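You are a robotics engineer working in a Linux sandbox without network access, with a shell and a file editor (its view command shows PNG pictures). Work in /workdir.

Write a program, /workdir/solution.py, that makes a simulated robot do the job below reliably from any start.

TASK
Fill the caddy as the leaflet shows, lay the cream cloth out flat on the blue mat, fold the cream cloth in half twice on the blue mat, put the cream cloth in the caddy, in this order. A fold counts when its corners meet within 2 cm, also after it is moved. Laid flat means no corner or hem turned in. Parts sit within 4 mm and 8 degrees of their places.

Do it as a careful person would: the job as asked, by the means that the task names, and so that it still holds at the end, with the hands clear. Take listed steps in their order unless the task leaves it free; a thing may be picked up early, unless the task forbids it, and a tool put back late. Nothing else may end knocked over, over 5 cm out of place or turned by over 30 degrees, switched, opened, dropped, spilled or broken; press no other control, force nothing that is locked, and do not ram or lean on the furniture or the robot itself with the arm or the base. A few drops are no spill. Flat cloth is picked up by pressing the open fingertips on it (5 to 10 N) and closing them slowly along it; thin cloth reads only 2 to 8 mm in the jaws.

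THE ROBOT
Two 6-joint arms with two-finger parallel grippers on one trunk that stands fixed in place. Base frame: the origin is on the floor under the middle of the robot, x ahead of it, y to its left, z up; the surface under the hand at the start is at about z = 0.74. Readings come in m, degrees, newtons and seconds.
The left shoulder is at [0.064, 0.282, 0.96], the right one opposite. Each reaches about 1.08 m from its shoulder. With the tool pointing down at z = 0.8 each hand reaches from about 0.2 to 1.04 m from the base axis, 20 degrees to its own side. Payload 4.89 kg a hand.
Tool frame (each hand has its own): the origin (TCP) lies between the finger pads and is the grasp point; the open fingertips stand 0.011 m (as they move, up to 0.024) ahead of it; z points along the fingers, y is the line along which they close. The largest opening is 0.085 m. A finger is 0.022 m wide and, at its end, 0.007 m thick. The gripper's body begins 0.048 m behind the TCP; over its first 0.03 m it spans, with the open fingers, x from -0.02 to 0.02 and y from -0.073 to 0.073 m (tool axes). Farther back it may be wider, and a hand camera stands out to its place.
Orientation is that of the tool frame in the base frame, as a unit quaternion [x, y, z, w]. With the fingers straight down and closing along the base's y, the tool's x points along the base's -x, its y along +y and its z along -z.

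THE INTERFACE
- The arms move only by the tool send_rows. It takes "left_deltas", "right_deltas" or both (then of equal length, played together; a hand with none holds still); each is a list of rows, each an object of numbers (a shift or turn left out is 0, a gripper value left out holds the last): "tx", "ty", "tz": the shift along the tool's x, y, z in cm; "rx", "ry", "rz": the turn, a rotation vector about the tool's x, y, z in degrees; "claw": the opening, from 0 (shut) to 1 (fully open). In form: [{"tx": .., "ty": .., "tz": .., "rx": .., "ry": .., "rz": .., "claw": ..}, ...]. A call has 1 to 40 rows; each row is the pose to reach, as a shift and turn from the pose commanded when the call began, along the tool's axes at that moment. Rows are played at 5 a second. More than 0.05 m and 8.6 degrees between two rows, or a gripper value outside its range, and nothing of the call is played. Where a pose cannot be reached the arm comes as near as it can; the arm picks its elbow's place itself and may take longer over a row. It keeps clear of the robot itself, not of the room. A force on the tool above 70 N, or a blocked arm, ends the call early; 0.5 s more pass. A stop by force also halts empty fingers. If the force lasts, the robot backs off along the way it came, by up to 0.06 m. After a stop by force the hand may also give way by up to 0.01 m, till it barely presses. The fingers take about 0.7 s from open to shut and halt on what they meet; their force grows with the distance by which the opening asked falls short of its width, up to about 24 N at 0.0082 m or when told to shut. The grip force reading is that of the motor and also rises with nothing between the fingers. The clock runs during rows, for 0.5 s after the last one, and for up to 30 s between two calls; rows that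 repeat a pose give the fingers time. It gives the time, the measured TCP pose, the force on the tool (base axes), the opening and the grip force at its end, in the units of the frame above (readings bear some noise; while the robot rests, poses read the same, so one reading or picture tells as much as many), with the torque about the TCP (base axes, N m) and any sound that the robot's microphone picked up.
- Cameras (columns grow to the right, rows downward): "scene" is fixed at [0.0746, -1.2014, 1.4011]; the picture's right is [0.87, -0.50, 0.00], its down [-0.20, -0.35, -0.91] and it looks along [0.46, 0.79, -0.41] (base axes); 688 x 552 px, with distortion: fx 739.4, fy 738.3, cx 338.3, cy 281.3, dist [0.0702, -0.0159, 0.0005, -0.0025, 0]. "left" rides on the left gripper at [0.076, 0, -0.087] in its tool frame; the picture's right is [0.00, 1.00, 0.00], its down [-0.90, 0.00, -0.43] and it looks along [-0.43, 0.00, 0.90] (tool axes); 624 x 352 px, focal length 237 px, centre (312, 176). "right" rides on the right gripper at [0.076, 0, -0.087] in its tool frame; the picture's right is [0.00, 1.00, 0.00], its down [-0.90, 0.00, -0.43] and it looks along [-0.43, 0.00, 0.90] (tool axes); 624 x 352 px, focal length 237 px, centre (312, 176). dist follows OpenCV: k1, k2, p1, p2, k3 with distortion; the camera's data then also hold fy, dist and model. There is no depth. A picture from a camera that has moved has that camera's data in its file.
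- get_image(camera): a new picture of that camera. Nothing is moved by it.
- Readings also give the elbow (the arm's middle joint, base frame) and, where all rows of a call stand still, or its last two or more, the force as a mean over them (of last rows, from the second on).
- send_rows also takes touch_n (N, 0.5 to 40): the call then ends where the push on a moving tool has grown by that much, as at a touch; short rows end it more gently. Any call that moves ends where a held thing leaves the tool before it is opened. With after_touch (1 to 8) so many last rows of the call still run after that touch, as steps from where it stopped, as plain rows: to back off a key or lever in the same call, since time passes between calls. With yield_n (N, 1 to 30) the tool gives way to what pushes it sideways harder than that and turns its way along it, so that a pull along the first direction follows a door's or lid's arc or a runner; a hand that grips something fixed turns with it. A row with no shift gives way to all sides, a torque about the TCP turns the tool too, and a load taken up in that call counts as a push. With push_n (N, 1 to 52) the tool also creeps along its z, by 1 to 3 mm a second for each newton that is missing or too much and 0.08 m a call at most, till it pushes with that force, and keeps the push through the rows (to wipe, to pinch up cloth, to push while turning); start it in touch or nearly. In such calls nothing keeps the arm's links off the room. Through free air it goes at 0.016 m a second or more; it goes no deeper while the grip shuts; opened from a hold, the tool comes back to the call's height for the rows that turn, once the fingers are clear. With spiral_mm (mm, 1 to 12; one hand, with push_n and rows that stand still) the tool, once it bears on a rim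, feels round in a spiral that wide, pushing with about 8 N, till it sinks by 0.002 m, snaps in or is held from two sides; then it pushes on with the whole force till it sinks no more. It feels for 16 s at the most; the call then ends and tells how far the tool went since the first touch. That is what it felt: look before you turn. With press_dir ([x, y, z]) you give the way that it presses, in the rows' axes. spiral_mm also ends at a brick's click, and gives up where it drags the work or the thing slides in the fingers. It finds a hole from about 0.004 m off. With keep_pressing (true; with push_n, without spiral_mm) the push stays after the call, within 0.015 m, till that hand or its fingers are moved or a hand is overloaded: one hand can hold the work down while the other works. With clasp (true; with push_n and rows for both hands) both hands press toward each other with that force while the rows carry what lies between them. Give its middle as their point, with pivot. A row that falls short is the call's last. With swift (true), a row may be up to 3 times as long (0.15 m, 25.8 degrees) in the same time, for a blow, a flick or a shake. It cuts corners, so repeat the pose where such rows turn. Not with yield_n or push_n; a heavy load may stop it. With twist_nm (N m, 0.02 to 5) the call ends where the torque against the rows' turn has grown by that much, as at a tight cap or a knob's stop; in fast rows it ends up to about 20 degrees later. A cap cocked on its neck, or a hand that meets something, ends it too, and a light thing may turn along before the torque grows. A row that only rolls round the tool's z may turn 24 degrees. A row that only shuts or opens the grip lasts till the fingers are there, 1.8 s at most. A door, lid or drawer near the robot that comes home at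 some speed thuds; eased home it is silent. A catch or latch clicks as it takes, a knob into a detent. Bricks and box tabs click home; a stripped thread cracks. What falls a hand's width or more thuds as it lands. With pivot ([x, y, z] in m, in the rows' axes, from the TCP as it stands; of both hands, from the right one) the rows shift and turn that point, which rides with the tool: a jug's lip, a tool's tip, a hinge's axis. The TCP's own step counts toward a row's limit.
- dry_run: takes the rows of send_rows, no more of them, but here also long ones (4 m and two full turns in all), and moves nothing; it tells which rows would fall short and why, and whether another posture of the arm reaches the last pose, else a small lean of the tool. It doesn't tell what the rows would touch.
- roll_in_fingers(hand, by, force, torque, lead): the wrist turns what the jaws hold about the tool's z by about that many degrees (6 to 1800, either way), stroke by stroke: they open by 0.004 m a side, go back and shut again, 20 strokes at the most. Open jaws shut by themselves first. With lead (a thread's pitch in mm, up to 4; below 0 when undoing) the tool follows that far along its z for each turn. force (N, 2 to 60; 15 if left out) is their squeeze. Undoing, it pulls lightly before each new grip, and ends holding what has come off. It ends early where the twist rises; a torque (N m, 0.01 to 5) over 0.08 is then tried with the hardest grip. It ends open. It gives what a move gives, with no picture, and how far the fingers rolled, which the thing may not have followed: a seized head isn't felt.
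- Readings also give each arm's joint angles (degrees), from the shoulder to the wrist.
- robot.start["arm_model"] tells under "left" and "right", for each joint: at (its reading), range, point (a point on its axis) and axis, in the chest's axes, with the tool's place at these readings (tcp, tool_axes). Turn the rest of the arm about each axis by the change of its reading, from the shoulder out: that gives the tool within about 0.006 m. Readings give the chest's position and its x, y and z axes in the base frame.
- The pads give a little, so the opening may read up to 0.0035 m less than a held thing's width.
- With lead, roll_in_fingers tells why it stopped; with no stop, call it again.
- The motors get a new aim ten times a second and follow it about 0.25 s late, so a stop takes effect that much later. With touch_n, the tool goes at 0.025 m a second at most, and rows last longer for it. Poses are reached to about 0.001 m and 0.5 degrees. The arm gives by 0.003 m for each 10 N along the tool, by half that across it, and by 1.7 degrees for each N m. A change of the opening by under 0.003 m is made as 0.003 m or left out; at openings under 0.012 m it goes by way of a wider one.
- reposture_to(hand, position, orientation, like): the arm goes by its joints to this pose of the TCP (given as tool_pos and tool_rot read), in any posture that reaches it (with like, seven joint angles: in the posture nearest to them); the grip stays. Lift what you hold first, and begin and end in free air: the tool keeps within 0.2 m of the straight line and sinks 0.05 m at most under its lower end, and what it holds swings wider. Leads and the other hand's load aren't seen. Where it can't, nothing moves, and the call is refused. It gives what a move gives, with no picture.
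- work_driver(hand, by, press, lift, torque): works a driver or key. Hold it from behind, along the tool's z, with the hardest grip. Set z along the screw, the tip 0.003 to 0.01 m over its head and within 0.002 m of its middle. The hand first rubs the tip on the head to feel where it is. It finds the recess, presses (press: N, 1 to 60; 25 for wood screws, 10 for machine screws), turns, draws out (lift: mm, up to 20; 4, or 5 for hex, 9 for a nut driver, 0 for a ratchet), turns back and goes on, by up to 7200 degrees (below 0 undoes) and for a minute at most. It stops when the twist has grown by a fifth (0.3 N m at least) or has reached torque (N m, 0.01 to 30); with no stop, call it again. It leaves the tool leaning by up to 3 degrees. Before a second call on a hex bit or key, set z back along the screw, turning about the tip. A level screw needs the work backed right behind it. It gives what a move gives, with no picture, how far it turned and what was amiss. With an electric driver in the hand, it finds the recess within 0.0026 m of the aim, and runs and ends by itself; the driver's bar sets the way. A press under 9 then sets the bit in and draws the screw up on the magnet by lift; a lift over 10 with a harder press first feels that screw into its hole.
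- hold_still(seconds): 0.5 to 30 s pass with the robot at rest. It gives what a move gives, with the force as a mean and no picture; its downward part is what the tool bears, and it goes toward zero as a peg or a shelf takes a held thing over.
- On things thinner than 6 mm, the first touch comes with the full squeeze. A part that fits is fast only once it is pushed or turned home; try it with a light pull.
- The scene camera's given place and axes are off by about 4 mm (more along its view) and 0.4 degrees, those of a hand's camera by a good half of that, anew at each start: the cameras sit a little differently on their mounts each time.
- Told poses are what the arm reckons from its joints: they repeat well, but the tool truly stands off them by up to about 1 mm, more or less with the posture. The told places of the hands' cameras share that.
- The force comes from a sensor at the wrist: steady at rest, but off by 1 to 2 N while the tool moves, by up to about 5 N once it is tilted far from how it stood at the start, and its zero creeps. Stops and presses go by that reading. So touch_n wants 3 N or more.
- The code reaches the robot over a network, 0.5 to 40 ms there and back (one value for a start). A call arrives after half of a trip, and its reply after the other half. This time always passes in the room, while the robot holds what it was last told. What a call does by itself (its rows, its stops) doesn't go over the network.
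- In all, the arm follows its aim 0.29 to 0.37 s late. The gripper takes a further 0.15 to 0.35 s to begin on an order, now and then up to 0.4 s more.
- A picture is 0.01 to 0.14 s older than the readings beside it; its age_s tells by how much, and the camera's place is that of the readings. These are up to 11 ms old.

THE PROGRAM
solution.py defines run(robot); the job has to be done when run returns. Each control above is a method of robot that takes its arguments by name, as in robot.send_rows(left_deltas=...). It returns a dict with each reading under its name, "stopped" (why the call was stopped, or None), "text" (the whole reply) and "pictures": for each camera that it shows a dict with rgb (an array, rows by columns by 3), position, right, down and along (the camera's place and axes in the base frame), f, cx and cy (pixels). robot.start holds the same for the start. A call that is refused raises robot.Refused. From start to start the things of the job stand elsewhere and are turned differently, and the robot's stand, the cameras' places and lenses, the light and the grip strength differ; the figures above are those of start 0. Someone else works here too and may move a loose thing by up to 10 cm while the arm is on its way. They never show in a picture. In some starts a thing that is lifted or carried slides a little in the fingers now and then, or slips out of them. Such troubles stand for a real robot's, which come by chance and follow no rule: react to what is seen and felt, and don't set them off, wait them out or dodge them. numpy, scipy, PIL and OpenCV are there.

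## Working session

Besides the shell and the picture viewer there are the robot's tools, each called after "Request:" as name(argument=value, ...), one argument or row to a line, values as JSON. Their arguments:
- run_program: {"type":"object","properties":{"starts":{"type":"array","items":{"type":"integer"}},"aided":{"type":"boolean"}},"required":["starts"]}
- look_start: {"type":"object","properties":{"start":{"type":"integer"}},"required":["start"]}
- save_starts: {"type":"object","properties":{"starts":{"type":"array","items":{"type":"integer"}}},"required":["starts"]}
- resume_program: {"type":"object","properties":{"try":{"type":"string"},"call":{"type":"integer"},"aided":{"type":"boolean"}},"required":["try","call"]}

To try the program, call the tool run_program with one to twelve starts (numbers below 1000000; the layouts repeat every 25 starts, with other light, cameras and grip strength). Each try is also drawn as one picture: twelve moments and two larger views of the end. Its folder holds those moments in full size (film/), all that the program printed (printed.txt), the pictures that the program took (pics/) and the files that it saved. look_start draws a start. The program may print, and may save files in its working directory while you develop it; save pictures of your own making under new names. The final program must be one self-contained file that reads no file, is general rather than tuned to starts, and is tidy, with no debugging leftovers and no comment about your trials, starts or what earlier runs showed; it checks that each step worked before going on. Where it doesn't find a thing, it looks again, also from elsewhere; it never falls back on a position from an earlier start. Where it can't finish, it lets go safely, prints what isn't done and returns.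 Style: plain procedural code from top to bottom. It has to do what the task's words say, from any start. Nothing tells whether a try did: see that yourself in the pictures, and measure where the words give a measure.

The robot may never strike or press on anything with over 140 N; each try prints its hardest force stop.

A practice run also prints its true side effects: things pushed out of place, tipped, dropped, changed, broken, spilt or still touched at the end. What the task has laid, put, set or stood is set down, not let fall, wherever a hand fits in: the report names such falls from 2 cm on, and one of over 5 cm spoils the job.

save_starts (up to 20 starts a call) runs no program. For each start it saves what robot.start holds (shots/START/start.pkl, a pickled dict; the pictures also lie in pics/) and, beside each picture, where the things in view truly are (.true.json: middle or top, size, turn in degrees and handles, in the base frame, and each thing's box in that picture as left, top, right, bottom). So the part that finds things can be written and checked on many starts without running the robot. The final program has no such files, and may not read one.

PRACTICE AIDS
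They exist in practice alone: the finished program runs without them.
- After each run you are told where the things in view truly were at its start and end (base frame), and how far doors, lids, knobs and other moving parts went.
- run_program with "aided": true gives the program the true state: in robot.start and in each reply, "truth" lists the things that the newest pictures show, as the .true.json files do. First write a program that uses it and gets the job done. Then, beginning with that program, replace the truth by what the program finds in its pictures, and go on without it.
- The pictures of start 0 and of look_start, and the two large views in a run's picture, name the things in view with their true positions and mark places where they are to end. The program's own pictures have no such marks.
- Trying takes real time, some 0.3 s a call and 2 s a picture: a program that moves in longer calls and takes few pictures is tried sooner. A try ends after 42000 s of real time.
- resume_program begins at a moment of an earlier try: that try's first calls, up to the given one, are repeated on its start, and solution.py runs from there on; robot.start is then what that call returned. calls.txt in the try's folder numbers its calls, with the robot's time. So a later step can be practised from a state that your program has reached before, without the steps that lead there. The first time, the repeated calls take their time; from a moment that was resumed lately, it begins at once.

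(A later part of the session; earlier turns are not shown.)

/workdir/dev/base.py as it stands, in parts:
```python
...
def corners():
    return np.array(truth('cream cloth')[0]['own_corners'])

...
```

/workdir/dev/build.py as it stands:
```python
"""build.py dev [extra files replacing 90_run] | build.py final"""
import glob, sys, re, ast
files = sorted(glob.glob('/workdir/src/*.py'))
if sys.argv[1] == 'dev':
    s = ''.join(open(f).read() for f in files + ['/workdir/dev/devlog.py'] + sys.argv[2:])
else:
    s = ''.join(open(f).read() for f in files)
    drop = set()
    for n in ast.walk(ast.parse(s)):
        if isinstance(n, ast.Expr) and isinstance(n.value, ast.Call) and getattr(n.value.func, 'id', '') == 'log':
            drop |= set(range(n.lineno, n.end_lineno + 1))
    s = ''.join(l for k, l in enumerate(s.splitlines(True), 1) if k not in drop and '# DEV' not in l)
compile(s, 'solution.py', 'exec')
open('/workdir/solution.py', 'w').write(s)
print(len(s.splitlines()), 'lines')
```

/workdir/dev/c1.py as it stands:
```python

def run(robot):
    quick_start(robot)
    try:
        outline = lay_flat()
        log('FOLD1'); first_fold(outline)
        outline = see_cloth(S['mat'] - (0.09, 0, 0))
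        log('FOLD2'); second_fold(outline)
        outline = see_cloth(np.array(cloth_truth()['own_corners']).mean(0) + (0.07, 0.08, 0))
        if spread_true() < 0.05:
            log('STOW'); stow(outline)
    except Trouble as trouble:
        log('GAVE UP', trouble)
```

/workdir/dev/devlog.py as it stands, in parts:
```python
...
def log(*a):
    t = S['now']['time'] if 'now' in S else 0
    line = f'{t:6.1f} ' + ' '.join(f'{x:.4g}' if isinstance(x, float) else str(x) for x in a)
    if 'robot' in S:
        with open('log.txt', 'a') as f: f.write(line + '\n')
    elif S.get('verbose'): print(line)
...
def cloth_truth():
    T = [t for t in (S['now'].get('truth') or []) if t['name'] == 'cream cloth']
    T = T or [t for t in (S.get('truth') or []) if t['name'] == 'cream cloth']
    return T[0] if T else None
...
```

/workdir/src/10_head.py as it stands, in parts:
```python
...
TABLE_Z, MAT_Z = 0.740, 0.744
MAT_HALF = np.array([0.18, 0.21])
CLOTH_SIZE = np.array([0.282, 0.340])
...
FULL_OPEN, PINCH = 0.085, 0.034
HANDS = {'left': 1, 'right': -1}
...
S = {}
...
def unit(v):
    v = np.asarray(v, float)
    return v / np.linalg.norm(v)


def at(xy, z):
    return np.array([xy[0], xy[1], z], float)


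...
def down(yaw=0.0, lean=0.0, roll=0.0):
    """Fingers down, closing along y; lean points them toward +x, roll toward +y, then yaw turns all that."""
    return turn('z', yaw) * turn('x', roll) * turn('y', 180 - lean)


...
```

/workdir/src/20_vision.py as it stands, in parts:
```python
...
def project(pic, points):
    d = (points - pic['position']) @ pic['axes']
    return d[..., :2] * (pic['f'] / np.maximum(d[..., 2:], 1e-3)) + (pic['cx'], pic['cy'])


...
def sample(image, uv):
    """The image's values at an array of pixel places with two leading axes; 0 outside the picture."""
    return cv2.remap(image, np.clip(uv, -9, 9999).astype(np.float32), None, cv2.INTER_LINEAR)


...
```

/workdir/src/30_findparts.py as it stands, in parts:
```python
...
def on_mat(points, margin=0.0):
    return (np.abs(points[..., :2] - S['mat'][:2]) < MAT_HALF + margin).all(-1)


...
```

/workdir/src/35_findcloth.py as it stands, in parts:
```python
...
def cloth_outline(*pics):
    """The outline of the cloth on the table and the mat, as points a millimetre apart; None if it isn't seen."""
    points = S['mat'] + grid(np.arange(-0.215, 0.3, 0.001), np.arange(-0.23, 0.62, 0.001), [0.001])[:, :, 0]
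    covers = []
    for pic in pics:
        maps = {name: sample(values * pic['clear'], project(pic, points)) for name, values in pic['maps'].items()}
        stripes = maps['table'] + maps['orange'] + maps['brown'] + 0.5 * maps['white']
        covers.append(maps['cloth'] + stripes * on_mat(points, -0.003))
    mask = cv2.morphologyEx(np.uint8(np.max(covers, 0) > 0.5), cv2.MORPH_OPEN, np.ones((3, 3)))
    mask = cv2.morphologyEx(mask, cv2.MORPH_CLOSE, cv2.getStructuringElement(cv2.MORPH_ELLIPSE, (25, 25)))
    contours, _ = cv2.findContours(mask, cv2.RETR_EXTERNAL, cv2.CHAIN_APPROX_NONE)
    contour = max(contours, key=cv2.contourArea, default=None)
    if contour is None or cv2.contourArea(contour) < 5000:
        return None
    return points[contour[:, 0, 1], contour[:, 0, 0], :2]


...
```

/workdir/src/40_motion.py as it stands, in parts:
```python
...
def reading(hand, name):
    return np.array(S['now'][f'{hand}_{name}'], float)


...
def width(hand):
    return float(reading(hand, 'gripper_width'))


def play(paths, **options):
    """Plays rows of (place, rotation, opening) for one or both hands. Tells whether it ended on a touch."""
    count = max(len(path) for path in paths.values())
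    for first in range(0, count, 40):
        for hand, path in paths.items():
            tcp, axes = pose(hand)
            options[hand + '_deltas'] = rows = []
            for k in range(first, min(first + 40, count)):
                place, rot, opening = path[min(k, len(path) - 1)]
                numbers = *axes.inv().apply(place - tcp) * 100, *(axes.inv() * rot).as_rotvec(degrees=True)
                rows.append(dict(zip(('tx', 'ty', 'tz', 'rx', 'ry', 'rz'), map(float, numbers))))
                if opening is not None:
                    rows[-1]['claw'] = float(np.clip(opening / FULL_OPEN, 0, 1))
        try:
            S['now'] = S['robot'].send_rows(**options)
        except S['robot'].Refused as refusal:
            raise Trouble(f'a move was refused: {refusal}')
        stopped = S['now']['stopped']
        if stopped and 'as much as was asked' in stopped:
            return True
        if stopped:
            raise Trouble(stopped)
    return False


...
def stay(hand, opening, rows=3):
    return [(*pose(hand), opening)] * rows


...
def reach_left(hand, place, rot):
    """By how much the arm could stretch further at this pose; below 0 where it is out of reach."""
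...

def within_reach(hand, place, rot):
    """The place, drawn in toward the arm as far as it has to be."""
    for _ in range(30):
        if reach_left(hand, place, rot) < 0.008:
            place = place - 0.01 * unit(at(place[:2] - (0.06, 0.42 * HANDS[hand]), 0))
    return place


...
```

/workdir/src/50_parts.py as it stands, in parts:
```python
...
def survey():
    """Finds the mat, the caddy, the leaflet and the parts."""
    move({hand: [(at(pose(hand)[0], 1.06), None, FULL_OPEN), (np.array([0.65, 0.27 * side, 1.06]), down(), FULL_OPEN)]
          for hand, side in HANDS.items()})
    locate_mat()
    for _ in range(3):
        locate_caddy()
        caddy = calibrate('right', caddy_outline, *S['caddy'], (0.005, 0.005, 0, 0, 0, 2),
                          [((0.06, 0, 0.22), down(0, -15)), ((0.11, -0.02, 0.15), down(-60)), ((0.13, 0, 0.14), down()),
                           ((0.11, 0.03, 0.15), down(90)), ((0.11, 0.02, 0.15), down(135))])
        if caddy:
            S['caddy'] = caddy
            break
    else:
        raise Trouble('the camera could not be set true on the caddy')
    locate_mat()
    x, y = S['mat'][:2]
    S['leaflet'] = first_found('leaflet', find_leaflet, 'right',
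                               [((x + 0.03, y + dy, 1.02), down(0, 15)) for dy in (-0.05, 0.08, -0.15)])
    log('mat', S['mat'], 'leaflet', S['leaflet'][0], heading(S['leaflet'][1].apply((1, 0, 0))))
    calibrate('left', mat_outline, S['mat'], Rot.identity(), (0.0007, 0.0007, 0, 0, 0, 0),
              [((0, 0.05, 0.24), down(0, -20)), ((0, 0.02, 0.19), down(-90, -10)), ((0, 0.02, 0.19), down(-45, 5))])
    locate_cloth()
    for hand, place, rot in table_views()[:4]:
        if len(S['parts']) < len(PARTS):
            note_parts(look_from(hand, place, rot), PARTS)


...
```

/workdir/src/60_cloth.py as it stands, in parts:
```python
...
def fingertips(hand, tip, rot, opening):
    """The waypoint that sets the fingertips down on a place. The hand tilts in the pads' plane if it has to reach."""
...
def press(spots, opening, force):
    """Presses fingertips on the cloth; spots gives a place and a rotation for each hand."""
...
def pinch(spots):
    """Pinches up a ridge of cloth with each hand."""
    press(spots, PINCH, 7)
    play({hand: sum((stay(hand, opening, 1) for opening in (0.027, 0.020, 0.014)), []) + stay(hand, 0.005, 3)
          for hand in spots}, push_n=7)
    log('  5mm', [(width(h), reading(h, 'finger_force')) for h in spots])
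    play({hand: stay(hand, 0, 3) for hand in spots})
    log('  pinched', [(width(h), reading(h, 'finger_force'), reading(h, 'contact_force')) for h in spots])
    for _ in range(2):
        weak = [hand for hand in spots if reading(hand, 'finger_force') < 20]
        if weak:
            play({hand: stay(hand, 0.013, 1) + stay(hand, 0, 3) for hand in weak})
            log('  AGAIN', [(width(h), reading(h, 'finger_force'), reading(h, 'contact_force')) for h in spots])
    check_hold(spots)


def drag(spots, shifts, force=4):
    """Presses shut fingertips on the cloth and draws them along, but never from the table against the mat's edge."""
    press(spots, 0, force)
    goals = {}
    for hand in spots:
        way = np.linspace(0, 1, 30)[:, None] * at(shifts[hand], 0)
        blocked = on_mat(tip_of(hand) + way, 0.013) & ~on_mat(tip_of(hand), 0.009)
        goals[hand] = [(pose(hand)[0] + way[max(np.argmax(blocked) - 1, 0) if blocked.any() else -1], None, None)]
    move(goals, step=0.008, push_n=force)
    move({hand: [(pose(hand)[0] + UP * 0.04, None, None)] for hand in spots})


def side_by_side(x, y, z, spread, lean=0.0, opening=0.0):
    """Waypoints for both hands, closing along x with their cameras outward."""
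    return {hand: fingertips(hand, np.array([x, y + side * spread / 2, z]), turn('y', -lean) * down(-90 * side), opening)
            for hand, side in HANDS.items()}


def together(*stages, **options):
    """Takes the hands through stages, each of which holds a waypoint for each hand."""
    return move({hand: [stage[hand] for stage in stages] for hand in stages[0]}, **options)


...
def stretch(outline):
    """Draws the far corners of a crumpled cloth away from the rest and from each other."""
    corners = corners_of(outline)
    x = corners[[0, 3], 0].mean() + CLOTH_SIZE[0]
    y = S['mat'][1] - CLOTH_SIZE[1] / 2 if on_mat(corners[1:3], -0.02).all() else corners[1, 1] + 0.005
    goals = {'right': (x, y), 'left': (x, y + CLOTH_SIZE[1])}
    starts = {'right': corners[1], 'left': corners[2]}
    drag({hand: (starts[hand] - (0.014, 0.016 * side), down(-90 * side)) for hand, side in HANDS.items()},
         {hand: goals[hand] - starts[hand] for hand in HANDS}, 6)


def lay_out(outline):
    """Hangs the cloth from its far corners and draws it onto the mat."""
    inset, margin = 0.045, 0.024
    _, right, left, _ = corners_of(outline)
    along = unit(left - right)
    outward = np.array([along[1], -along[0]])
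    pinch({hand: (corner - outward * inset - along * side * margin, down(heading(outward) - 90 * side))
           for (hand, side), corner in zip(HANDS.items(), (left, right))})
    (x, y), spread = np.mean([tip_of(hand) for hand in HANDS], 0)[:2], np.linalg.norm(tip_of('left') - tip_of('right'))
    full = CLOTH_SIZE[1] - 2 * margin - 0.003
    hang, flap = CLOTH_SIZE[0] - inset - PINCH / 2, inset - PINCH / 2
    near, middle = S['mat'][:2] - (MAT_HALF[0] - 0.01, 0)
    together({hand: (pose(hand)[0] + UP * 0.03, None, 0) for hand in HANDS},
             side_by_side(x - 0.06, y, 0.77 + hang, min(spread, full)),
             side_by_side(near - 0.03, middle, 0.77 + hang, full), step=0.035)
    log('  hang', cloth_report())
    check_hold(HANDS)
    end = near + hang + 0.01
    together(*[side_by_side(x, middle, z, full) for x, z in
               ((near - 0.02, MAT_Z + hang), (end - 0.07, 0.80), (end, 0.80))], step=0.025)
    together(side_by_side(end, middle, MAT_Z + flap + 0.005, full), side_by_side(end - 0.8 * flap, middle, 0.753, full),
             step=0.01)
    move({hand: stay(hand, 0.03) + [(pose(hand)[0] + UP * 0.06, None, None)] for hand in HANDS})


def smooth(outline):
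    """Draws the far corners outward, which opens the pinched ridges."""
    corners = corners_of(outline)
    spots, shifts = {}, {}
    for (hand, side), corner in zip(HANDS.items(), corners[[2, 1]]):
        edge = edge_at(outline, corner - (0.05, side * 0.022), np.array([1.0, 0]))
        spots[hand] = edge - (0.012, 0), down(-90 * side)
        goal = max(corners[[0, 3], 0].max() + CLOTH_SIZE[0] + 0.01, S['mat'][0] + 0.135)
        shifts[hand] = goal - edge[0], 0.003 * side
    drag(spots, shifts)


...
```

```bash
cd /workdir && python3 - <<'E'
s = open('src/40_motion.py').read()
s = s.replace('''def within_reach(hand, place, rot):
    """The place, drawn in toward the arm as far as it has to be."""
    for _ in range(30):
        if reach_left(hand, place, rot) < 0.008:
            place = place - 0.01 * unit(at(place[:2] - (0.06, 0.42 * HANDS[hand]), 0))
    return place
''','''def within_reach(hand, place, rot, spare=0.008):
    """The place, drawn in toward the arm as far as it has to be."""
    for _ in range(10):
        lack = spare - reach_left(hand, place, rot)
        if lack <= 0:
            break
        place = place - (lack + 0.0005) * unit(at(place[:2] - (0.06, 0.42 * HANDS[hand]), 0))
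    return place
''')
s = s.replace('''                place, rot, opening = path[min(k, len(path) - 1)]
''','''                place, rot, opening = path[min(k, len(path) - 1)]
                place = within_reach(hand, place, rot, 0)
''')
open('src/40_motion.py','w').write(s)

s = open('src/35_findcloth.py').read()
a = s.index("    covers = []"); b = s.index("    mask = cv2.morphologyEx(mask, cv2.MORPH_CLOSE")
s = s[:a] + '''    covers, distances = [], []
    for pic in pics:
        uv = project(pic, points)
        maps = {name: sample(values * pic['clear'], uv) for name, values in pic['maps'].items()}
        stripes = maps['table'] + maps['orange'] + maps['brown'] + 0.5 * maps['white']
        covers.append(maps['cloth'] + stripes * on_mat(points, -0.003))
        distances.append(np.linalg.norm(points - pic['position'], axis=-1) + (sample(pic['clear'], uv) < 0.99))
    cover = np.choose(np.argmin(distances, 0), covers)
    mask = cv2.morphologyEx(np.uint8(cover > 0.5), cv2.MORPH_OPEN, np.ones((3, 3)))
''' + s[b:]
s = s.replace('''as points a millimetre apart; None if it isn't seen."""''','''as points a millimetre apart; None if it isn't seen.

    Each place is judged from the nearest camera that sees it."""''')
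open('src/35_findcloth.py','w').write(s)

s = open('src/30_findparts.py').read()
s = s.replace("return (np.abs(points[..., :2] - S['mat'][:2]) < MAT_HALF + margin).all(-1)","return (np.abs(np.asarray(points)[..., :2] - S['mat'][:2]) < MAT_HALF + margin).all(-1)")
open('src/30_findparts.py','w').write(s)

s = open('src/60_cloth.py').read()
s = s.replace('''    for _ in range(2):
        weak = [hand for hand in spots if reading(hand, 'finger_force') < 20]''','''    for _ in range(3):
        weak = [hand for hand in spots if reading(hand, 'finger_force') < 15]''')
s = s.replace('''    press(spots, 0, force)
    goals = {}
''','''    press({hand: (xy, fingertips(hand, at(xy + shifts[hand], TABLE_Z), rot, 0)[1]) for hand, (xy, rot) in spots.items()},
          0, force)
    goals = {}
''')
s = s.replace("(starts[hand] - (0.014, 0.016 * side), down(-90 * side))","(starts[hand] - (0.014, 0.02 * side), down(-90 * side))")
s = s.replace("near, middle = S['mat'][:2] - (MAT_HALF[0] - 0.01, 0)","near, middle = S['mat'][:2] - (MAT_HALF[0] + 0.005, 0)")
s = s.replace('''    together(side_by_side(end, middle, MAT_Z + flap + 0.005, full), side_by_side(end - 0.8 * flap, middle, 0.753, full),
             step=0.01)
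''','''    together(side_by_side(end - 0.012, middle, MAT_Z + flap, full), side_by_side(end - 0.035, middle, 0.753, full),
             step=0.01)
''')
s = s.replace("goal = max(corners[[0, 3], 0].max() + CLOTH_SIZE[0] + 0.01, S['mat'][0] + 0.135)","goal = max(corners[[0, 3], 0].max() + CLOTH_SIZE[0] + 0.005, S['mat'][0] + 0.125)")
s = s.replace("shifts[hand] = goal - edge[0], 0.003 * side","shifts[hand] = np.array([goal - edge[0], 0.003 * side])")
open('src/60_cloth.py','w').write(s)
E
python3 dev/build.py dev dev/c1.py
```

```text
1405 lines
```

Request:
run_program(
  starts=[2,3,4,9,18,20,22,19],
  aided=true,
)

```text
start 2: the program ran to its end; ended at 177 s after 82 calls; force stops 0; side effects: pressing cloth is still touched; picture: runs/040_start2/film.png
truly, at the start (base frame, m): blue starch bottle middle [0.777, 0.313, 0.803], turned -34.0 degrees; yellow stain stick middle [0.881, 0.375, 0.786], turned 103.0 degrees; round clothes brush middle [0.865, 0.235, 0.793], turned -140.0 degrees; green lint roll middle [1.036, 0.256, 0.79], turned 7.0 degrees; orange stopper middle [0.704, 0.453, 0.752], turned 163.0 degrees; cream cloth middle [0.638, 0.274, 0.752], its own corners [[0.55, 0.393, 0.743], [0.557, 0.166, 0.741], [0.689, 0.156, 0.741], [0.715, 0.388, 0.741]], 41% lying open; blue mat top [0.725, -0.055, 0.744], turned -90.0 degrees; caddy top [0.673, -0.425, 0.744], turned -90.0 degrees; caddy middle [0.71, -0.425, 0.772], turned -90.0 degrees
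truly, at the end (base frame, m): blue starch bottle middle [0.814, 0.318, 0.803], turned -39.0 degrees; yellow stain stick middle [0.881, 0.375, 0.786], turned 103.0 degrees; round clothes brush middle [0.865, 0.235, 0.793], turned -140.0 degrees; green lint roll middle [1.036, 0.256, 0.79], turned 7.0 degrees; orange stopper middle [0.725, 0.49, 0.752], turned -139.0 degrees; cream cloth middle [0.632, -0.099, 0.752], its own corners [[0.581, -0.164, 0.758], [0.587, -0.172, 0.758], [0.587, -0.172, 0.753], [0.596, -0.163, 0.748]], 21% lying open; blue mat top [0.725, -0.055, 0.744], turned -90.0 degrees; caddy top [0.673, -0.425, 0.744], turned -90.0 degrees; caddy middle [0.71, -0.425, 0.772], turned -90.0 degrees; leaflet middle [1.06, -0.077, 0.873], turned -89.0 degrees

start 3: the program ran to its end; ended at 168 s after 76 calls; force stops 0; side effects: pressing cloth is still touched; picture: runs/040_start3/film.png
truly, at the start (base frame, m): blue starch bottle middle [0.954, 0.144, 0.803], turned -94.0 degrees; yellow stain stick middle [0.859, 0.247, 0.786], turned 133.0 degrees; round clothes brush middle [0.648, 0.442, 0.793], turned -176.0 degrees; green lint roll middle [0.838, 0.319, 0.79], turned -29.0 degrees; orange stopper middle [0.938, 0.276, 0.752], turned 30.0 degrees; cream cloth middle [0.638, 0.274, 0.752], its own corners [[0.55, 0.393, 0.743], [0.557, 0.166, 0.741], [0.689, 0.156, 0.741], [0.715, 0.388, 0.741]], 41% lying open; blue mat top [0.725, -0.055, 0.744], turned -90.0 degrees; caddy top [0.673, -0.425, 0.744], turned -90.0 degrees; caddy middle [0.71, -0.425, 0.772], turned -90.0 degrees
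truly, at the end (base frame, m): blue starch bottle middle [0.954, 0.144, 0.803], turned -94.0 degrees; round clothes brush middle [0.648, 0.442, 0.793], turned -176.0 degrees; green lint roll middle [0.838, 0.319, 0.79], turned -29.0 degrees; cream cloth middle [0.633, -0.098, 0.753], its own corners [[0.576, -0.148, 0.75], [0.581, -0.149, 0.752], [0.57, -0.151, 0.749], [0.592, -0.145, 0.747]], 21% lying open; blue mat top [0.725, -0.055, 0.744], turned -90.0 degrees; caddy top [0.673, -0.425, 0.744], turned -90.0 degrees; caddy middle [0.71, -0.425, 0.772], turned -90.0 degrees; leaflet middle [1.066, -0.131, 0.873], turned -103.0 degrees

start 4: the program ran to its end; ended at 130 s after 61 calls; force stops 0; side effects: none; picture: runs/040_start4/film.png
truly, at the start (base frame, m): blue starch bottle middle [0.716, 0.271, 0.803], turned 68.0 degrees; yellow stain stick middle [0.926, 0.381, 0.786], turned 6.0 degrees; round clothes brush middle [0.797, 0.227, 0.793], turned 91.0 degrees; green lint roll middle [0.858, 0.297, 0.79], turned -24.0 degrees; orange stopper middle [0.736, 0.377, 0.752], turned -155.0 degrees; cream cloth middle [0.567, 0.287, 0.739], its own corners [[0.445, 0.455, 0.701], [0.443, 0.12, 0.715], [0.709, 0.124, 0.745], [0.696, 0.456, 0.741]], 94% lying open; blue mat top [0.675, -0.055, 0.744], turned -90.0 degrees; caddy top [0.623, -0.425, 0.744], turned -90.0 degrees; caddy middle [0.66, -0.425, 0.772], turned -90.0 degrees
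truly, at the end (base frame, m): blue starch bottle middle [0.716, 0.271, 0.803], turned 68.0 degrees; yellow stain stick middle [0.926, 0.381, 0.786], turned 6.0 degrees; round clothes brush middle [0.797, 0.227, 0.793], turned 91.0 degrees; green lint roll middle [0.858, 0.297, 0.79], turned -24.0 degrees; orange stopper middle [0.736, 0.377, 0.752], turned -155.0 degrees; cream cloth middle [0.616, -0.116, 0.755], its own corners [[0.524, -0.192, 0.745], [0.529, -0.187, 0.746], [0.64, -0.189, 0.745], [0.645, -0.115, 0.744]], 34% lying open; blue mat top [0.675, -0.055, 0.744], turned -90.0 degrees; caddy top [0.623, -0.425, 0.744], turned -90.0 degrees; caddy middle [0.66, -0.425, 0.772], turned -90.0 degrees; leaflet middle [1.007, -0.036, 0.873], turned -90.0 degrees

start 9: the program ran to its end; ended at 155 s after 77 calls; force stops 0; side effects: none; picture: runs/040_start9/film.png
truly, at the start (base frame, m): blue starch bottle middle [0.924, 0.105, 0.803], turned -161.0 degrees; yellow stain stick middle [0.784, 0.079, 0.786], turned 73.0 degrees; round clothes brush middle [0.828, 0.219, 0.793], turned -81.0 degrees; green lint roll middle [0.817, 0.144, 0.79], turned 40.0 degrees; orange stopper middle [0.915, 0.241, 0.752], turned -5.0 degrees; cream cloth middle [0.639, 0.214, 0.74], its own corners [[0.511, 0.404, 0.741], [0.489, 0.065, 0.719], [0.758, 0.03, 0.745], [0.791, 0.369, 0.741]], 100% lying open; blue mat top [0.725, -0.155, 0.744], turned -90.0 degrees; caddy top [0.673, -0.525, 0.744], turned -90.0 degrees
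truly, at the end (base frame, m): blue starch bottle middle [0.924, 0.105, 0.803], turned -161.0 degrees; yellow stain stick middle [0.784, 0.079, 0.786], turned 73.0 degrees; round clothes brush middle [0.828, 0.219, 0.793], turned -81.0 degrees; green lint roll middle [0.817, 0.144, 0.79], turned 40.0 degrees; orange stopper middle [0.915, 0.241, 0.752], turned -5.0 degrees; cream cloth middle [0.675, -0.536, 0.751], its own corners [[0.621, -0.586, 0.746], [0.618, -0.617, 0.75], [0.611, -0.616, 0.747], [0.617, -0.6, 0.746]], 24% lying open; blue mat top [0.725, -0.155, 0.744], turned -90.0 degrees; caddy top [0.673, -0.525, 0.744], turned -90.0 degrees; caddy middle [0.71, -0.525, 0.772], turned -90.0 degrees

start 18: the program ran to its end; ended at 102 s after 52 calls; force stops 0; side effects: pressing cloth is still touched; picture: runs/040_start18/film.png
truly, at the start (base frame, m): blue starch bottle middle [0.941, 0.138, 0.803], turned 56.0 degrees; yellow stain stick middle [0.891, 0.354, 0.786], turned -137.0 degrees; round clothes brush middle [0.9, 0.267, 0.793], turned 124.0 degrees; green lint roll middle [0.96, 0.354, 0.79], turned 3.0 degrees; orange stopper middle [0.848, 0.174, 0.752], turned -172.0 degrees; cream cloth middle [0.667, 0.247, 0.739], its own corners [[0.544, 0.43, 0.715], [0.547, 0.09, 0.698], [0.795, 0.07, 0.745], [0.809, 0.411, 0.741]], 96% lying open; blue mat top [0.775, -0.105, 0.744], turned -90.0 degrees; caddy top [0.723, -0.475, 0.744], turned -90.0 degrees
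truly, at the end (base frame, m): blue starch bottle middle [0.941, 0.138, 0.803], turned 56.0 degrees; yellow stain stick middle [0.891, 0.354, 0.786], turned -137.0 degrees; round clothes brush middle [0.9, 0.267, 0.793], turned 124.0 degrees; green lint roll middle [0.96, 0.354, 0.79], turned 3.0 degrees; orange stopper middle [0.848, 0.174, 0.752], turned -172.0 degrees; cream cloth middle [0.683, -0.103, 0.746], its own corners [[0.605, 0.057, 0.745], [0.615, -0.25, 0.745], [0.634, -0.275, 0.745], [0.627, 0.06, 0.745]], 49% lying open; blue mat top [0.775, -0.105, 0.744], turned -90.0 degrees; caddy top [0.723, -0.475, 0.744], turned -90.0 degrees; caddy middle [0.76, -0.475, 0.772], turned -90.0 degrees; leaflet middle [1.132, -0.101, 0.873], turned -96.0 degrees

start 20: the program ran to its end; ended at 136 s after 62 calls; force stops 0; side effects: none; picture: runs/040_start20/film.png
truly, at the start (base frame, m): blue starch bottle middle [0.93, 0.282, 0.803], turned 66.0 degrees; yellow stain stick middle [0.836, 0.348, 0.786], turned -12.0 degrees; round clothes brush middle [1.017, 0.3, 0.793], turned 179.0 degrees; green lint roll middle [0.861, 0.459, 0.79], turned 57.0 degrees; orange stopper middle [0.775, 0.333, 0.752], turned 77.0 degrees; cream cloth middle [0.623, 0.387, 0.74], its own corners [[0.493, 0.566, 0.716], [0.491, 0.226, 0.713], [0.757, 0.215, 0.745], [0.761, 0.555, 0.741]], 100% lying open; blue mat top [0.725, 0.045, 0.744], turned -90.0 degrees; caddy top [0.673, -0.325, 0.744], turned -90.0 degrees; caddy middle [0.71, -0.325, 0.772], turned -90.0 degrees
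truly, at the end (base frame, m): blue starch bottle middle [0.93, 0.282, 0.803], turned 66.0 degrees; yellow stain stick middle [0.836, 0.348, 0.786], turned -12.0 degrees; round clothes brush middle [1.017, 0.3, 0.793], turned 179.0 degrees; green lint roll middle [0.861, 0.459, 0.79], turned 57.0 degrees; orange stopper middle [0.775, 0.333, 0.752], turned 77.0 degrees; cream cloth middle [0.664, 0.101, 0.753], its own corners [[0.566, 0.033, 0.745], [0.566, 0.037, 0.746], [0.684, 0.014, 0.745], [0.677, 0.038, 0.745]], 33% lying open; blue mat top [0.725, 0.045, 0.744], turned -90.0 degrees; caddy top [0.673, -0.325, 0.744], turned -90.0 degrees; caddy middle [0.71, -0.325, 0.772], turned -90.0 degrees; leaflet middle [1.063, -0.058, 0.873], turned -86.0 degrees

start 22: the program ran to its end; ended at 195 s after 92 calls; force stops 0; side effects: pressing cloth is still touched; picture: runs/040_start22/film.png
truly, at the start (base frame, m): blue starch bottle middle [0.719, 0.116, 0.803], turned -119.0 degrees; yellow stain stick middle [0.725, 0.19, 0.786], turned -103.0 degrees; round clothes brush middle [0.732, 0.266, 0.793], turned 7.0 degrees; green lint roll middle [0.911, 0.003, 0.79], turned 108.0 degrees; orange stopper middle [0.818, 0.143, 0.752], turned -146.0 degrees; cream cloth middle [0.53, 0.192, 0.74], its own corners [[0.394, 0.366, 0.717], [0.391, 0.026, 0.73], [0.669, 0.022, 0.745], [0.664, 0.364, 0.741]], 100% lying open; blue mat top [0.625, -0.155, 0.744], turned -90.0 degrees; caddy top [0.573, -0.525, 0.744], turned -90.0 degrees; caddy middle [0.61, -0.525, 0.772], turned -90.0 degrees
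truly, at the end (base frame, m): blue starch bottle middle [0.719, 0.116, 0.803], turned -119.0 degrees; yellow stain stick middle [0.725, 0.19, 0.786], turned -103.0 degrees; round clothes brush middle [0.732, 0.266, 0.793], turned 7.0 degrees; green lint roll middle [0.911, 0.003, 0.79], turned 108.0 degrees; orange stopper middle [0.818, 0.143, 0.752], turned -146.0 degrees; cream cloth middle [0.57, -0.455, 0.767], its own corners [[0.505, -0.501, 0.8], [0.527, -0.502, 0.794], [0.526, -0.499, 0.801], [0.521, -0.501, 0.8]], 18% lying open; blue mat top [0.625, -0.155, 0.744], turned -90.0 degrees; caddy top [0.573, -0.525, 0.744], turned -90.0 degrees; caddy middle [0.61, -0.525, 0.772], turned -90.0 degrees; leaflet middle [0.933, -0.306, 0.873], turned -102.0 degrees

start 19: the program ran to its end; ended at 146 s after 72 calls; force stops 0; side effects: pressing cloth is still touched; picture: runs/040_start19/film.png
truly, at the start (base frame, m): blue starch bottle middle [0.736, 0.338, 0.803], turned -90.0 degrees; yellow stain stick middle [0.876, 0.411, 0.786], turned -161.0 degrees; round clothes brush middle [0.854, 0.477, 0.793], turned -178.0 degrees; green lint roll middle [0.921, 0.26, 0.79], turned 116.0 degrees; orange stopper middle [0.846, 0.32, 0.752], turned -107.0 degrees; cream cloth middle [0.581, 0.38, 0.74], its own corners [[0.441, 0.552, 0.717], [0.444, 0.213, 0.737], [0.723, 0.219, 0.741], [0.71, 0.551, 0.741]], 100% lying open; blue mat top [0.675, -0.005, 0.744], turned -90.0 degrees; caddy top [0.623, -0.375, 0.744], turned -90.0 degrees; caddy middle [0.66, -0.375, 0.772], turned -90.0 degrees
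truly, at the end (base frame, m): blue starch bottle middle [0.736, 0.338, 0.803], turned -90.0 degrees; cream cloth middle [0.578, -0.049, 0.753], its own corners [[0.515, -0.1, 0.765], [0.529, -0.104, 0.76], [0.525, -0.096, 0.755], [0.527, -0.095, 0.757]], 22% lying open; blue mat top [0.675, -0.005, 0.744], turned -90.0 degrees; caddy top [0.623, -0.375, 0.744], turned -90.0 degrees; caddy middle [0.66, -0.375, 0.772], turned -90.0 degrees
```

```bash
cd /workdir && cat > dev/show.sh <<'E'
#!/bin/bash
# show.sh RUN pattern [starts]
r=$1; p=$2; shift; shift
for d in $( [ $# -gt 0 ] && for k in "$@"; do echo runs/${r}_start$k; done || ls -d runs/${r}_start* ); do echo "== $d"; grep -E "$p" $d/log.txt | sed 's/array//g; s/np.float64//g; s/  */ /g' | cut -c1-${W:-210}; done
E
chmod +x dev/show.sh; dev/show.sh 040 'FOLD|STOW|cloth 0|GAVE|END|AGAIN|gathered|over|4mm|lops|short' | sed 's/seen-true.*//; s/true .* open/open/'
```

```text
== runs/040_start18
 28.1 cloth 0.0821 open 0.96 top 0.745 sides 253 341 267 340 
 56.7 cloth 0.0663 open 0.75 top 0.764 sides 199 333 207 341 
 67.5 cloth 0.0905 open 1.0 top 0.751 sides 279 337 277 341 
 67.5 FOLD1
 89.3 cloth 0.04763 open 0.52 top 0.757 PAIRS [-3. 9.] [-5. 14.] 
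 89.3 FOLD2
 101.6 GAVE UP the cloth is not in the fingers
== runs/040_start19
 26.8 cloth 0.08494 open 1.0 top 0.748 sides 279 332 270 340 
 53.4 cloth 0.06805 open 0.76 top 0.762 sides 201 333 205 340 
 64.6 cloth 0.08524 open 0.94 top 0.762 sides 234 337 280 343 
 74.2 cloth 0.0942 open 1.0 top 0.75 sides 280 340 278 341 
 74.2 FOLD1
 95.5 cloth 0.04797 open 0.53 top 0.757 PAIRS [-2. 9.] [-7. 11.] 
 95.5 FOLD2
 127.1 cloth 0.02343 at [-156, -131, 2] [[4, -1, 1], [4, -6, -1], [3, 4, -1], [-12, 3, -1]] top 0.769 SPREAD 18
 127.1 STOW
 135.0 lopsided 2 0.01082
 139.6 4mm 0.0048 7.5
 145.9 gathered 0.0048 7.9 at [-151, -94, 15] [[5, -5, 1], [1, 3, -4], [3, 4, -2], [-9, -1, 6]] top 0.777 SPREAD 15
 145.9 GAVE UP the cloth is not in the fingers
== runs/040_start2
 26.0 cloth 0.03633 open 0.41 top 0.781 PAIRS [-132. 10.] [-165. 5.] 
 39.0 cloth 0.07578 open 0.85 top 0.776 sides 264 306 271 321 
 55.0 AGAIN [(0.0016, (33.3), ([-0.8, 0.2, 5.5])), (0.0016, (33.1), ([-0.6, 0.5, 0.5]))]
 72.5 cloth 0.05874 open 0.66 top 0.769 sides 185 323 186 329 
 84.6 cloth 0.08863 open 0.98 top 0.757 sides 276 329 279 335 
 94.5 cloth 0.08944 open 1.0 top 0.751 sides 276 333 278 336 
 94.5 FOLD1
 115.9 cloth 0.04702 open 0.52 top 0.758 PAIRS [-2. 8.] [-7. 11.] 
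 115.9 FOLD2
 139.2 AGAIN [(0.0016, (33.5), ([ 0.2, -1.2, 6.1])), (0.0016, (33.7), ([-0.9, 1.1, 1.2]))]
 157.8 cloth 0.02156 at [-150, -132, 3] [[-4, 1, 2], [-1, -1, 1], [5, 1, -1], [-1, -2, -2]] top 0.773 SPREAD 9
 157.8 STOW
 165.4 lopsided 2 -0.7526
 166.8 lopsided 1 0.3828
 170.4 4mm 0.0048 6.5
 176.7 gathered 0.0048 6.2 at [-137, -113, 10] [[-1, -4, 4], [-1, -4, -1], [8, 5, -6], [-7, 4, 4]] top 0.777 SPREAD 18
 176.7 GAVE UP the cloth is not in the fingers
== runs/040_start20
 26.5 cloth 0.08513 open 1.0 top 0.745 sides 268 340 269 340 
 46.1 AGAIN [(0.0019, (36.9), ([0.1, 0.5, 5.7])), (0.0019, (4.9), ([ 0. , -0.2, 0.3]))]
 48.9 AGAIN [(0.0019, (36.5), ([0.3, 0.7, 5.7])), (0.0019, (36.7), ([0.9, 0.1, 2.4]))]
 66.0 cloth 0.06639 open 0.74 top 0.761 sides 200 336 198 341 
 77.2 cloth 0.09232 open 1.0 top 0.747 sides 280 340 281 341 
 77.2 FOLD1
 98.9 cloth 0.04786 open 0.52 top 0.757 PAIRS [-3. 6.] [-6. 9.] 
 98.9 FOLD2
 117.9 AGAIN [(0.0015, (36.6), ([0.6, 0.9, 5.8])), (0.0015, (36.8), ([-2.1, -0.7, 0.9]))]
 135.4 cloth 0.02831 open 0.33 top 0.78 PAIRS [-118. 23.] [-111. -5.] 
== runs/040_start22
 25.5 cloth 0.08689 open 1.0 top 0.745 sides 278 342 271 340 
 52.3 cloth 0.06717 open 0.75 top 0.764 sides 196 327 213 342 
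 64.2 cloth 0.08974 open 0.99 top 0.76 sides 281 331 279 342 
 73.1 cloth 0.08998 open 0.98 top 0.76 sides 282 332 280 341 
 94.0 AGAIN [(0.0019, (28.8), ([-0.4, -0.2, -0.2])), (0.0019, (28.9), ([-0.2, 1.7, 8.3]))]
 110.2 cloth 0.06379 open 0.72 top 0.764 sides 196 333 199 341 
 121.8 cloth 0.09065 open 0.99 top 0.758 sides 281 334 281 342 
 121.8 FOLD1
 143.2 cloth 0.04793 open 0.52 top 0.757 PAIRS [-2. 8.] [-5. 11.] 
 143.2 FOLD2
 176.5 cloth 0.02392 at [-155, -131, 2] [[8, -6, 0], [5, -1, 0], [1, 4, 0], [-14, 4, -1]] top 0.762 SPREAD 24
 176.5 STOW
 184.0 lopsided 2 0.04079
 188.4 4mm 0.0103 17.7
 189.9 gathered 0.0103 17.3 at [-151, -97, 15] [[7, -2, -6], [4, 1, -1], [1, 1, -1], [-12, 0, 8]] top 0.773 SPREAD 24
 194.8 over at [-105, -346, 55] [[7, -1, -5], [6, 2, 2], [1, 0, 1], [-15, 0, 1]] top 0.816 SPREAD 23
 194.8 GAVE UP the cloth is not in the fingers
== runs/040_start3
 26.2 cloth 0.03684 open 0.41 top 0.781 PAIRS [-132. 10.] [-165. 5.] 
 39.0 cloth 0.06702 open 0.79 top 0.772 sides 222 326 256 303 
 58.7 AGAIN [(0.004, (5.1), ([-0.2, 0. , 2.8])), (0.0024, (33.8), ([ 0.3, -0.1, 1.9]))]
 65.3 AGAIN [(0.0024, (3.6), ([-0.3, -0.3, 3. ])), (0.0024, (34.), ([ 0.3, -0.3, 1.9]))]
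 67.3 AGAIN [(0.0016, (33.9), ([-0.1, -0.2, 2.5])), (0.0024, (33.3), ([ 0.1, -0.4, 1.9]))]
 84.0 cloth 0.06008 open 0.66 top 0.778 PAIRS [-148. -15.] [-202. -18.] 
 95.8 cloth 0.09137 open 0.99 top 0.752 sides 274 336 279 335 
 95.8 FOLD1
 117.7 cloth 0.04702 open 0.52 top 0.758 PAIRS [-1. 9.] [-7. 8.] 
 117.7 FOLD2
 149.2 cloth 0.02285 at [-148, -132, 2] [[4, -3, 1], [-9, -5, -1], [8, 2, -1], [-3, 7, -1]] top 0.772 SPREAD 18
 149.2 STOW
 156.7 lopsided 2 -0.0404
 162.1 4mm 0.0052 5.6
 168.3 gathered 0.0052 5.7 at [-145, -93, 5] [[1, -1, 3], [-10, -3, 0], [12, 3, -2], [-4, 0, 1]] top 0.78 SPREAD 23
 168.3 GAVE UP the cloth is not in the fingers
== runs/040_start4
 26.5 cloth 0.07968 open 0.94 top 0.753 sides 268 332 254 335 
 52.4 cloth 0.06637 open 0.75 top 0.764 sides 201 335 204 338 
 63.2 cloth 0.09032 open 1.0 top 0.754 sides 275 341 278 340 
 63.2 FOLD1
 84.4 cloth 0.04678 open 0.52 top 0.756 PAIRS [0. 5.] [-7. 8.] 
 84.4 FOLD2
 108.7 AGAIN [(0.0019, (6.5), ([-0.2, 0.7, 2.3])), (0.0017, (33.3), ([-5.2, -1.2, 8.8]))]
 111.1 AGAIN [(0.0017, (33.8), ([0. , 0.4, 0.8])), (0.0017, (33.6), ([-5. , -1.3, 8.9]))]
 129.7 cloth 0.02835 open 0.34 top 0.778 PAIRS [-111. 2.] [-121. -77.] 
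== runs/040_start9
 25.5 cloth 0.0897 open 1.0 top 0.746 sides 273 341 282 340 
 49.4 cloth 0.06409 open 0.72 top 0.758 sides 199 329 189 342 
 61.7 cloth 0.09029 open 1.0 top 0.749 sides 279 334 280 341 
 72.2 cloth 0.09063 open 1.0 top 0.749 sides 279 336 281 339 
 72.2 FOLD1
 93.0 cloth 0.04759 open 0.52 top 0.758 PAIRS [-2. 10.] [-4. 14.] 
 93.0 FOLD2
 127.6 cloth 0.02306 at [-154, -53, 2] [[2, -3, 1], [-10, -3, 0], [5, 3, -1], [4, 3, -1]] top 0.77 SPREAD 16
 127.6 STOW
 135.9 lopsided 2 -0.453
 139.5 4mm 0.0093 24.8
 140.8 gathered 0.0081 39.1 at [-150, -18, 2] [[3, -1, 2], [-8, -5, -1], [3, 3, 1], [3, 2, -2]] top 0.776 SPREAD 14
 146.6 over at [-105, -351, 43] [[1, -3, 3], [-1, -7, 8], [0, 3, -5], [0, 7, -7]] top 0.815 SPREAD 21
 154.7 END at [-108, -450, 3] [[1, -12, 3], [-6, -11, 0], [0, 5, -1], [4, 19, -1]] top 0.773 SPREAD 32
```

```bash
cd /workdir && cat > dev/c2.py <<'E'

def run(robot):
    S.clear()
    S.update(robot=robot, now=robot.start, mount={hand: np.zeros(6) for hand in HANDS}, parts={}, filled=0)
    S['mat'] = np.array([t for t in robot.start['truth'] if t['name'] == 'blue mat'][0]['top'])
    C = np.array(cloth_truth()['own_corners']).mean(0)
    spots = {'left': (C[:2] + (0.02, 0.06), down(-90))}
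    press(spots, PINCH, 7)
    h = 'left'
    def show(tag, t0):
        extra = [l for l in S['now']['text'].split('\n') if not l.startswith(('left_', 'right_', 'chest', 'time'))]
        return f"{tag}: {width(h)*1000:.1f} {float(reading(h, 'finger_force')):.0f}N {S['now']['time'] - t0:.1f}s {' '.join(extra)[:100]}"
    def ask(w, rows=3):
        t0 = S['now']['time']
        play({h: stay(h, w, rows)})
        return show(w * 1000, t0)
    play({h: sum((stay(h, opening, 1) for opening in (0.027, 0.020, 0.014)), []) + stay(h, 0.005, 3)}, push_n=7)
    log(show('first', S['now']['time']))
    for rep in range(4):
        for mid in (0.005, 0.008, 0.002, 0.0035):
            a = [ask(0.013, 1), ask(mid, 2), ask(0, 1)]
            if reading(h, 'finger_force') < 15:
                a += [ask(0, 1), ask(0.001, 1), ask(0, 1)]
            log(' | '.join(a), reading(h, 'contact_force')[2])
E
python3 dev/build.py dev dev/c2.py
```

```text
1416 lines
```

Request:
run_program(
  starts=[20,45],
  aided=true,
)

```text
start 20: the program ran to its end; ended at 188 s after 66 calls; force stops 0; side effects: pressing cloth is still touched; picture: runs/041_start20/film.png
truly, at the start (base frame, m): blue starch bottle middle [0.93, 0.282, 0.803], turned 66.0 degrees; yellow stain stick middle [0.836, 0.348, 0.786], turned -12.0 degrees; round clothes brush middle [1.017, 0.3, 0.793], turned 179.0 degrees; green lint roll middle [0.861, 0.459, 0.79], turned 57.0 degrees; orange stopper middle [0.775, 0.333, 0.752], turned 77.0 degrees; cream cloth middle [0.623, 0.387, 0.74], its own corners [[0.493, 0.566, 0.716], [0.491, 0.226, 0.713], [0.757, 0.215, 0.745], [0.761, 0.555, 0.741]], 100% lying open; blue mat top [0.725, 0.045, 0.744], turned -90.0 degrees;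 caddy top [0.673, -0.325, 0.744], turned -90.0 degrees; caddy middle [0.71, -0.325, 0.772], turned -90.0 degrees
truly, at the end (base frame, m): blue starch bottle middle [0.93, 0.282, 0.803], turned 66.0 degrees; yellow stain stick middle [0.836, 0.348, 0.786], turned -12.0 degrees; round clothes brush middle [1.017, 0.3, 0.793], turned 179.0 degrees; green lint roll middle [0.861, 0.459, 0.79], turned 57.0 degrees; orange stopper middle [0.775, 0.333, 0.752], turned 77.0 degrees; cream cloth middle [0.626, 0.395, 0.741], its own corners [[0.505, 0.582, 0.741], [0.489, 0.242, 0.715], [0.757, 0.223, 0.745], [0.738, 0.559, 0.741]], 94% lying open; blue mat top [0.725, 0.045, 0.744], turned -90.0 degrees; caddy top [0.673, -0.325, 0.744], turned -90.0 degrees; caddy middle [0.71, -0.325, 0.772], turned -90.0 degrees

start 45: the program ran to its end; ended at 122 s after 51 calls; force stops 0; side effects: pressing cloth is still touched; picture: runs/041_start45/film.png
truly, at the start (base frame, m): blue starch bottle middle [0.93, 0.282, 0.803], turned 66.0 degrees; yellow stain stick middle [0.836, 0.348, 0.786], turned -12.0 degrees; round clothes brush middle [1.017, 0.3, 0.793], turned 179.0 degrees; green lint roll middle [0.861, 0.459, 0.79], turned 57.0 degrees; orange stopper middle [0.775, 0.333, 0.752], turned 77.0 degrees; cream cloth middle [0.623, 0.387, 0.74], its own corners [[0.493, 0.566, 0.716], [0.491, 0.226, 0.713], [0.757, 0.215, 0.745], [0.761, 0.555, 0.741]], 100% lying open; blue mat top [0.725, 0.045, 0.744], turned -90.0 degrees; caddy top [0.673, -0.325, 0.744], turned -90.0 degrees
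truly, at the end (base frame, m): blue starch bottle middle [0.93, 0.282, 0.803], turned 66.0 degrees; yellow stain stick middle [0.836, 0.348, 0.786], turned -12.0 degrees; round clothes brush middle [1.017, 0.3, 0.793], turned 179.0 degrees; green lint roll middle [0.861, 0.459, 0.79], turned 57.0 degrees; orange stopper middle [0.775, 0.333, 0.752], turned 77.0 degrees; cream cloth middle [0.625, 0.396, 0.741], its own corners [[0.503, 0.582, 0.741], [0.49, 0.242, 0.715], [0.757, 0.226, 0.745], [0.738, 0.562, 0.741]], 93% lying open; blue mat top [0.725, 0.045, 0.744], turned -90.0 degrees; caddy top [0.673, -0.325, 0.744], turned -90.0 degrees
```

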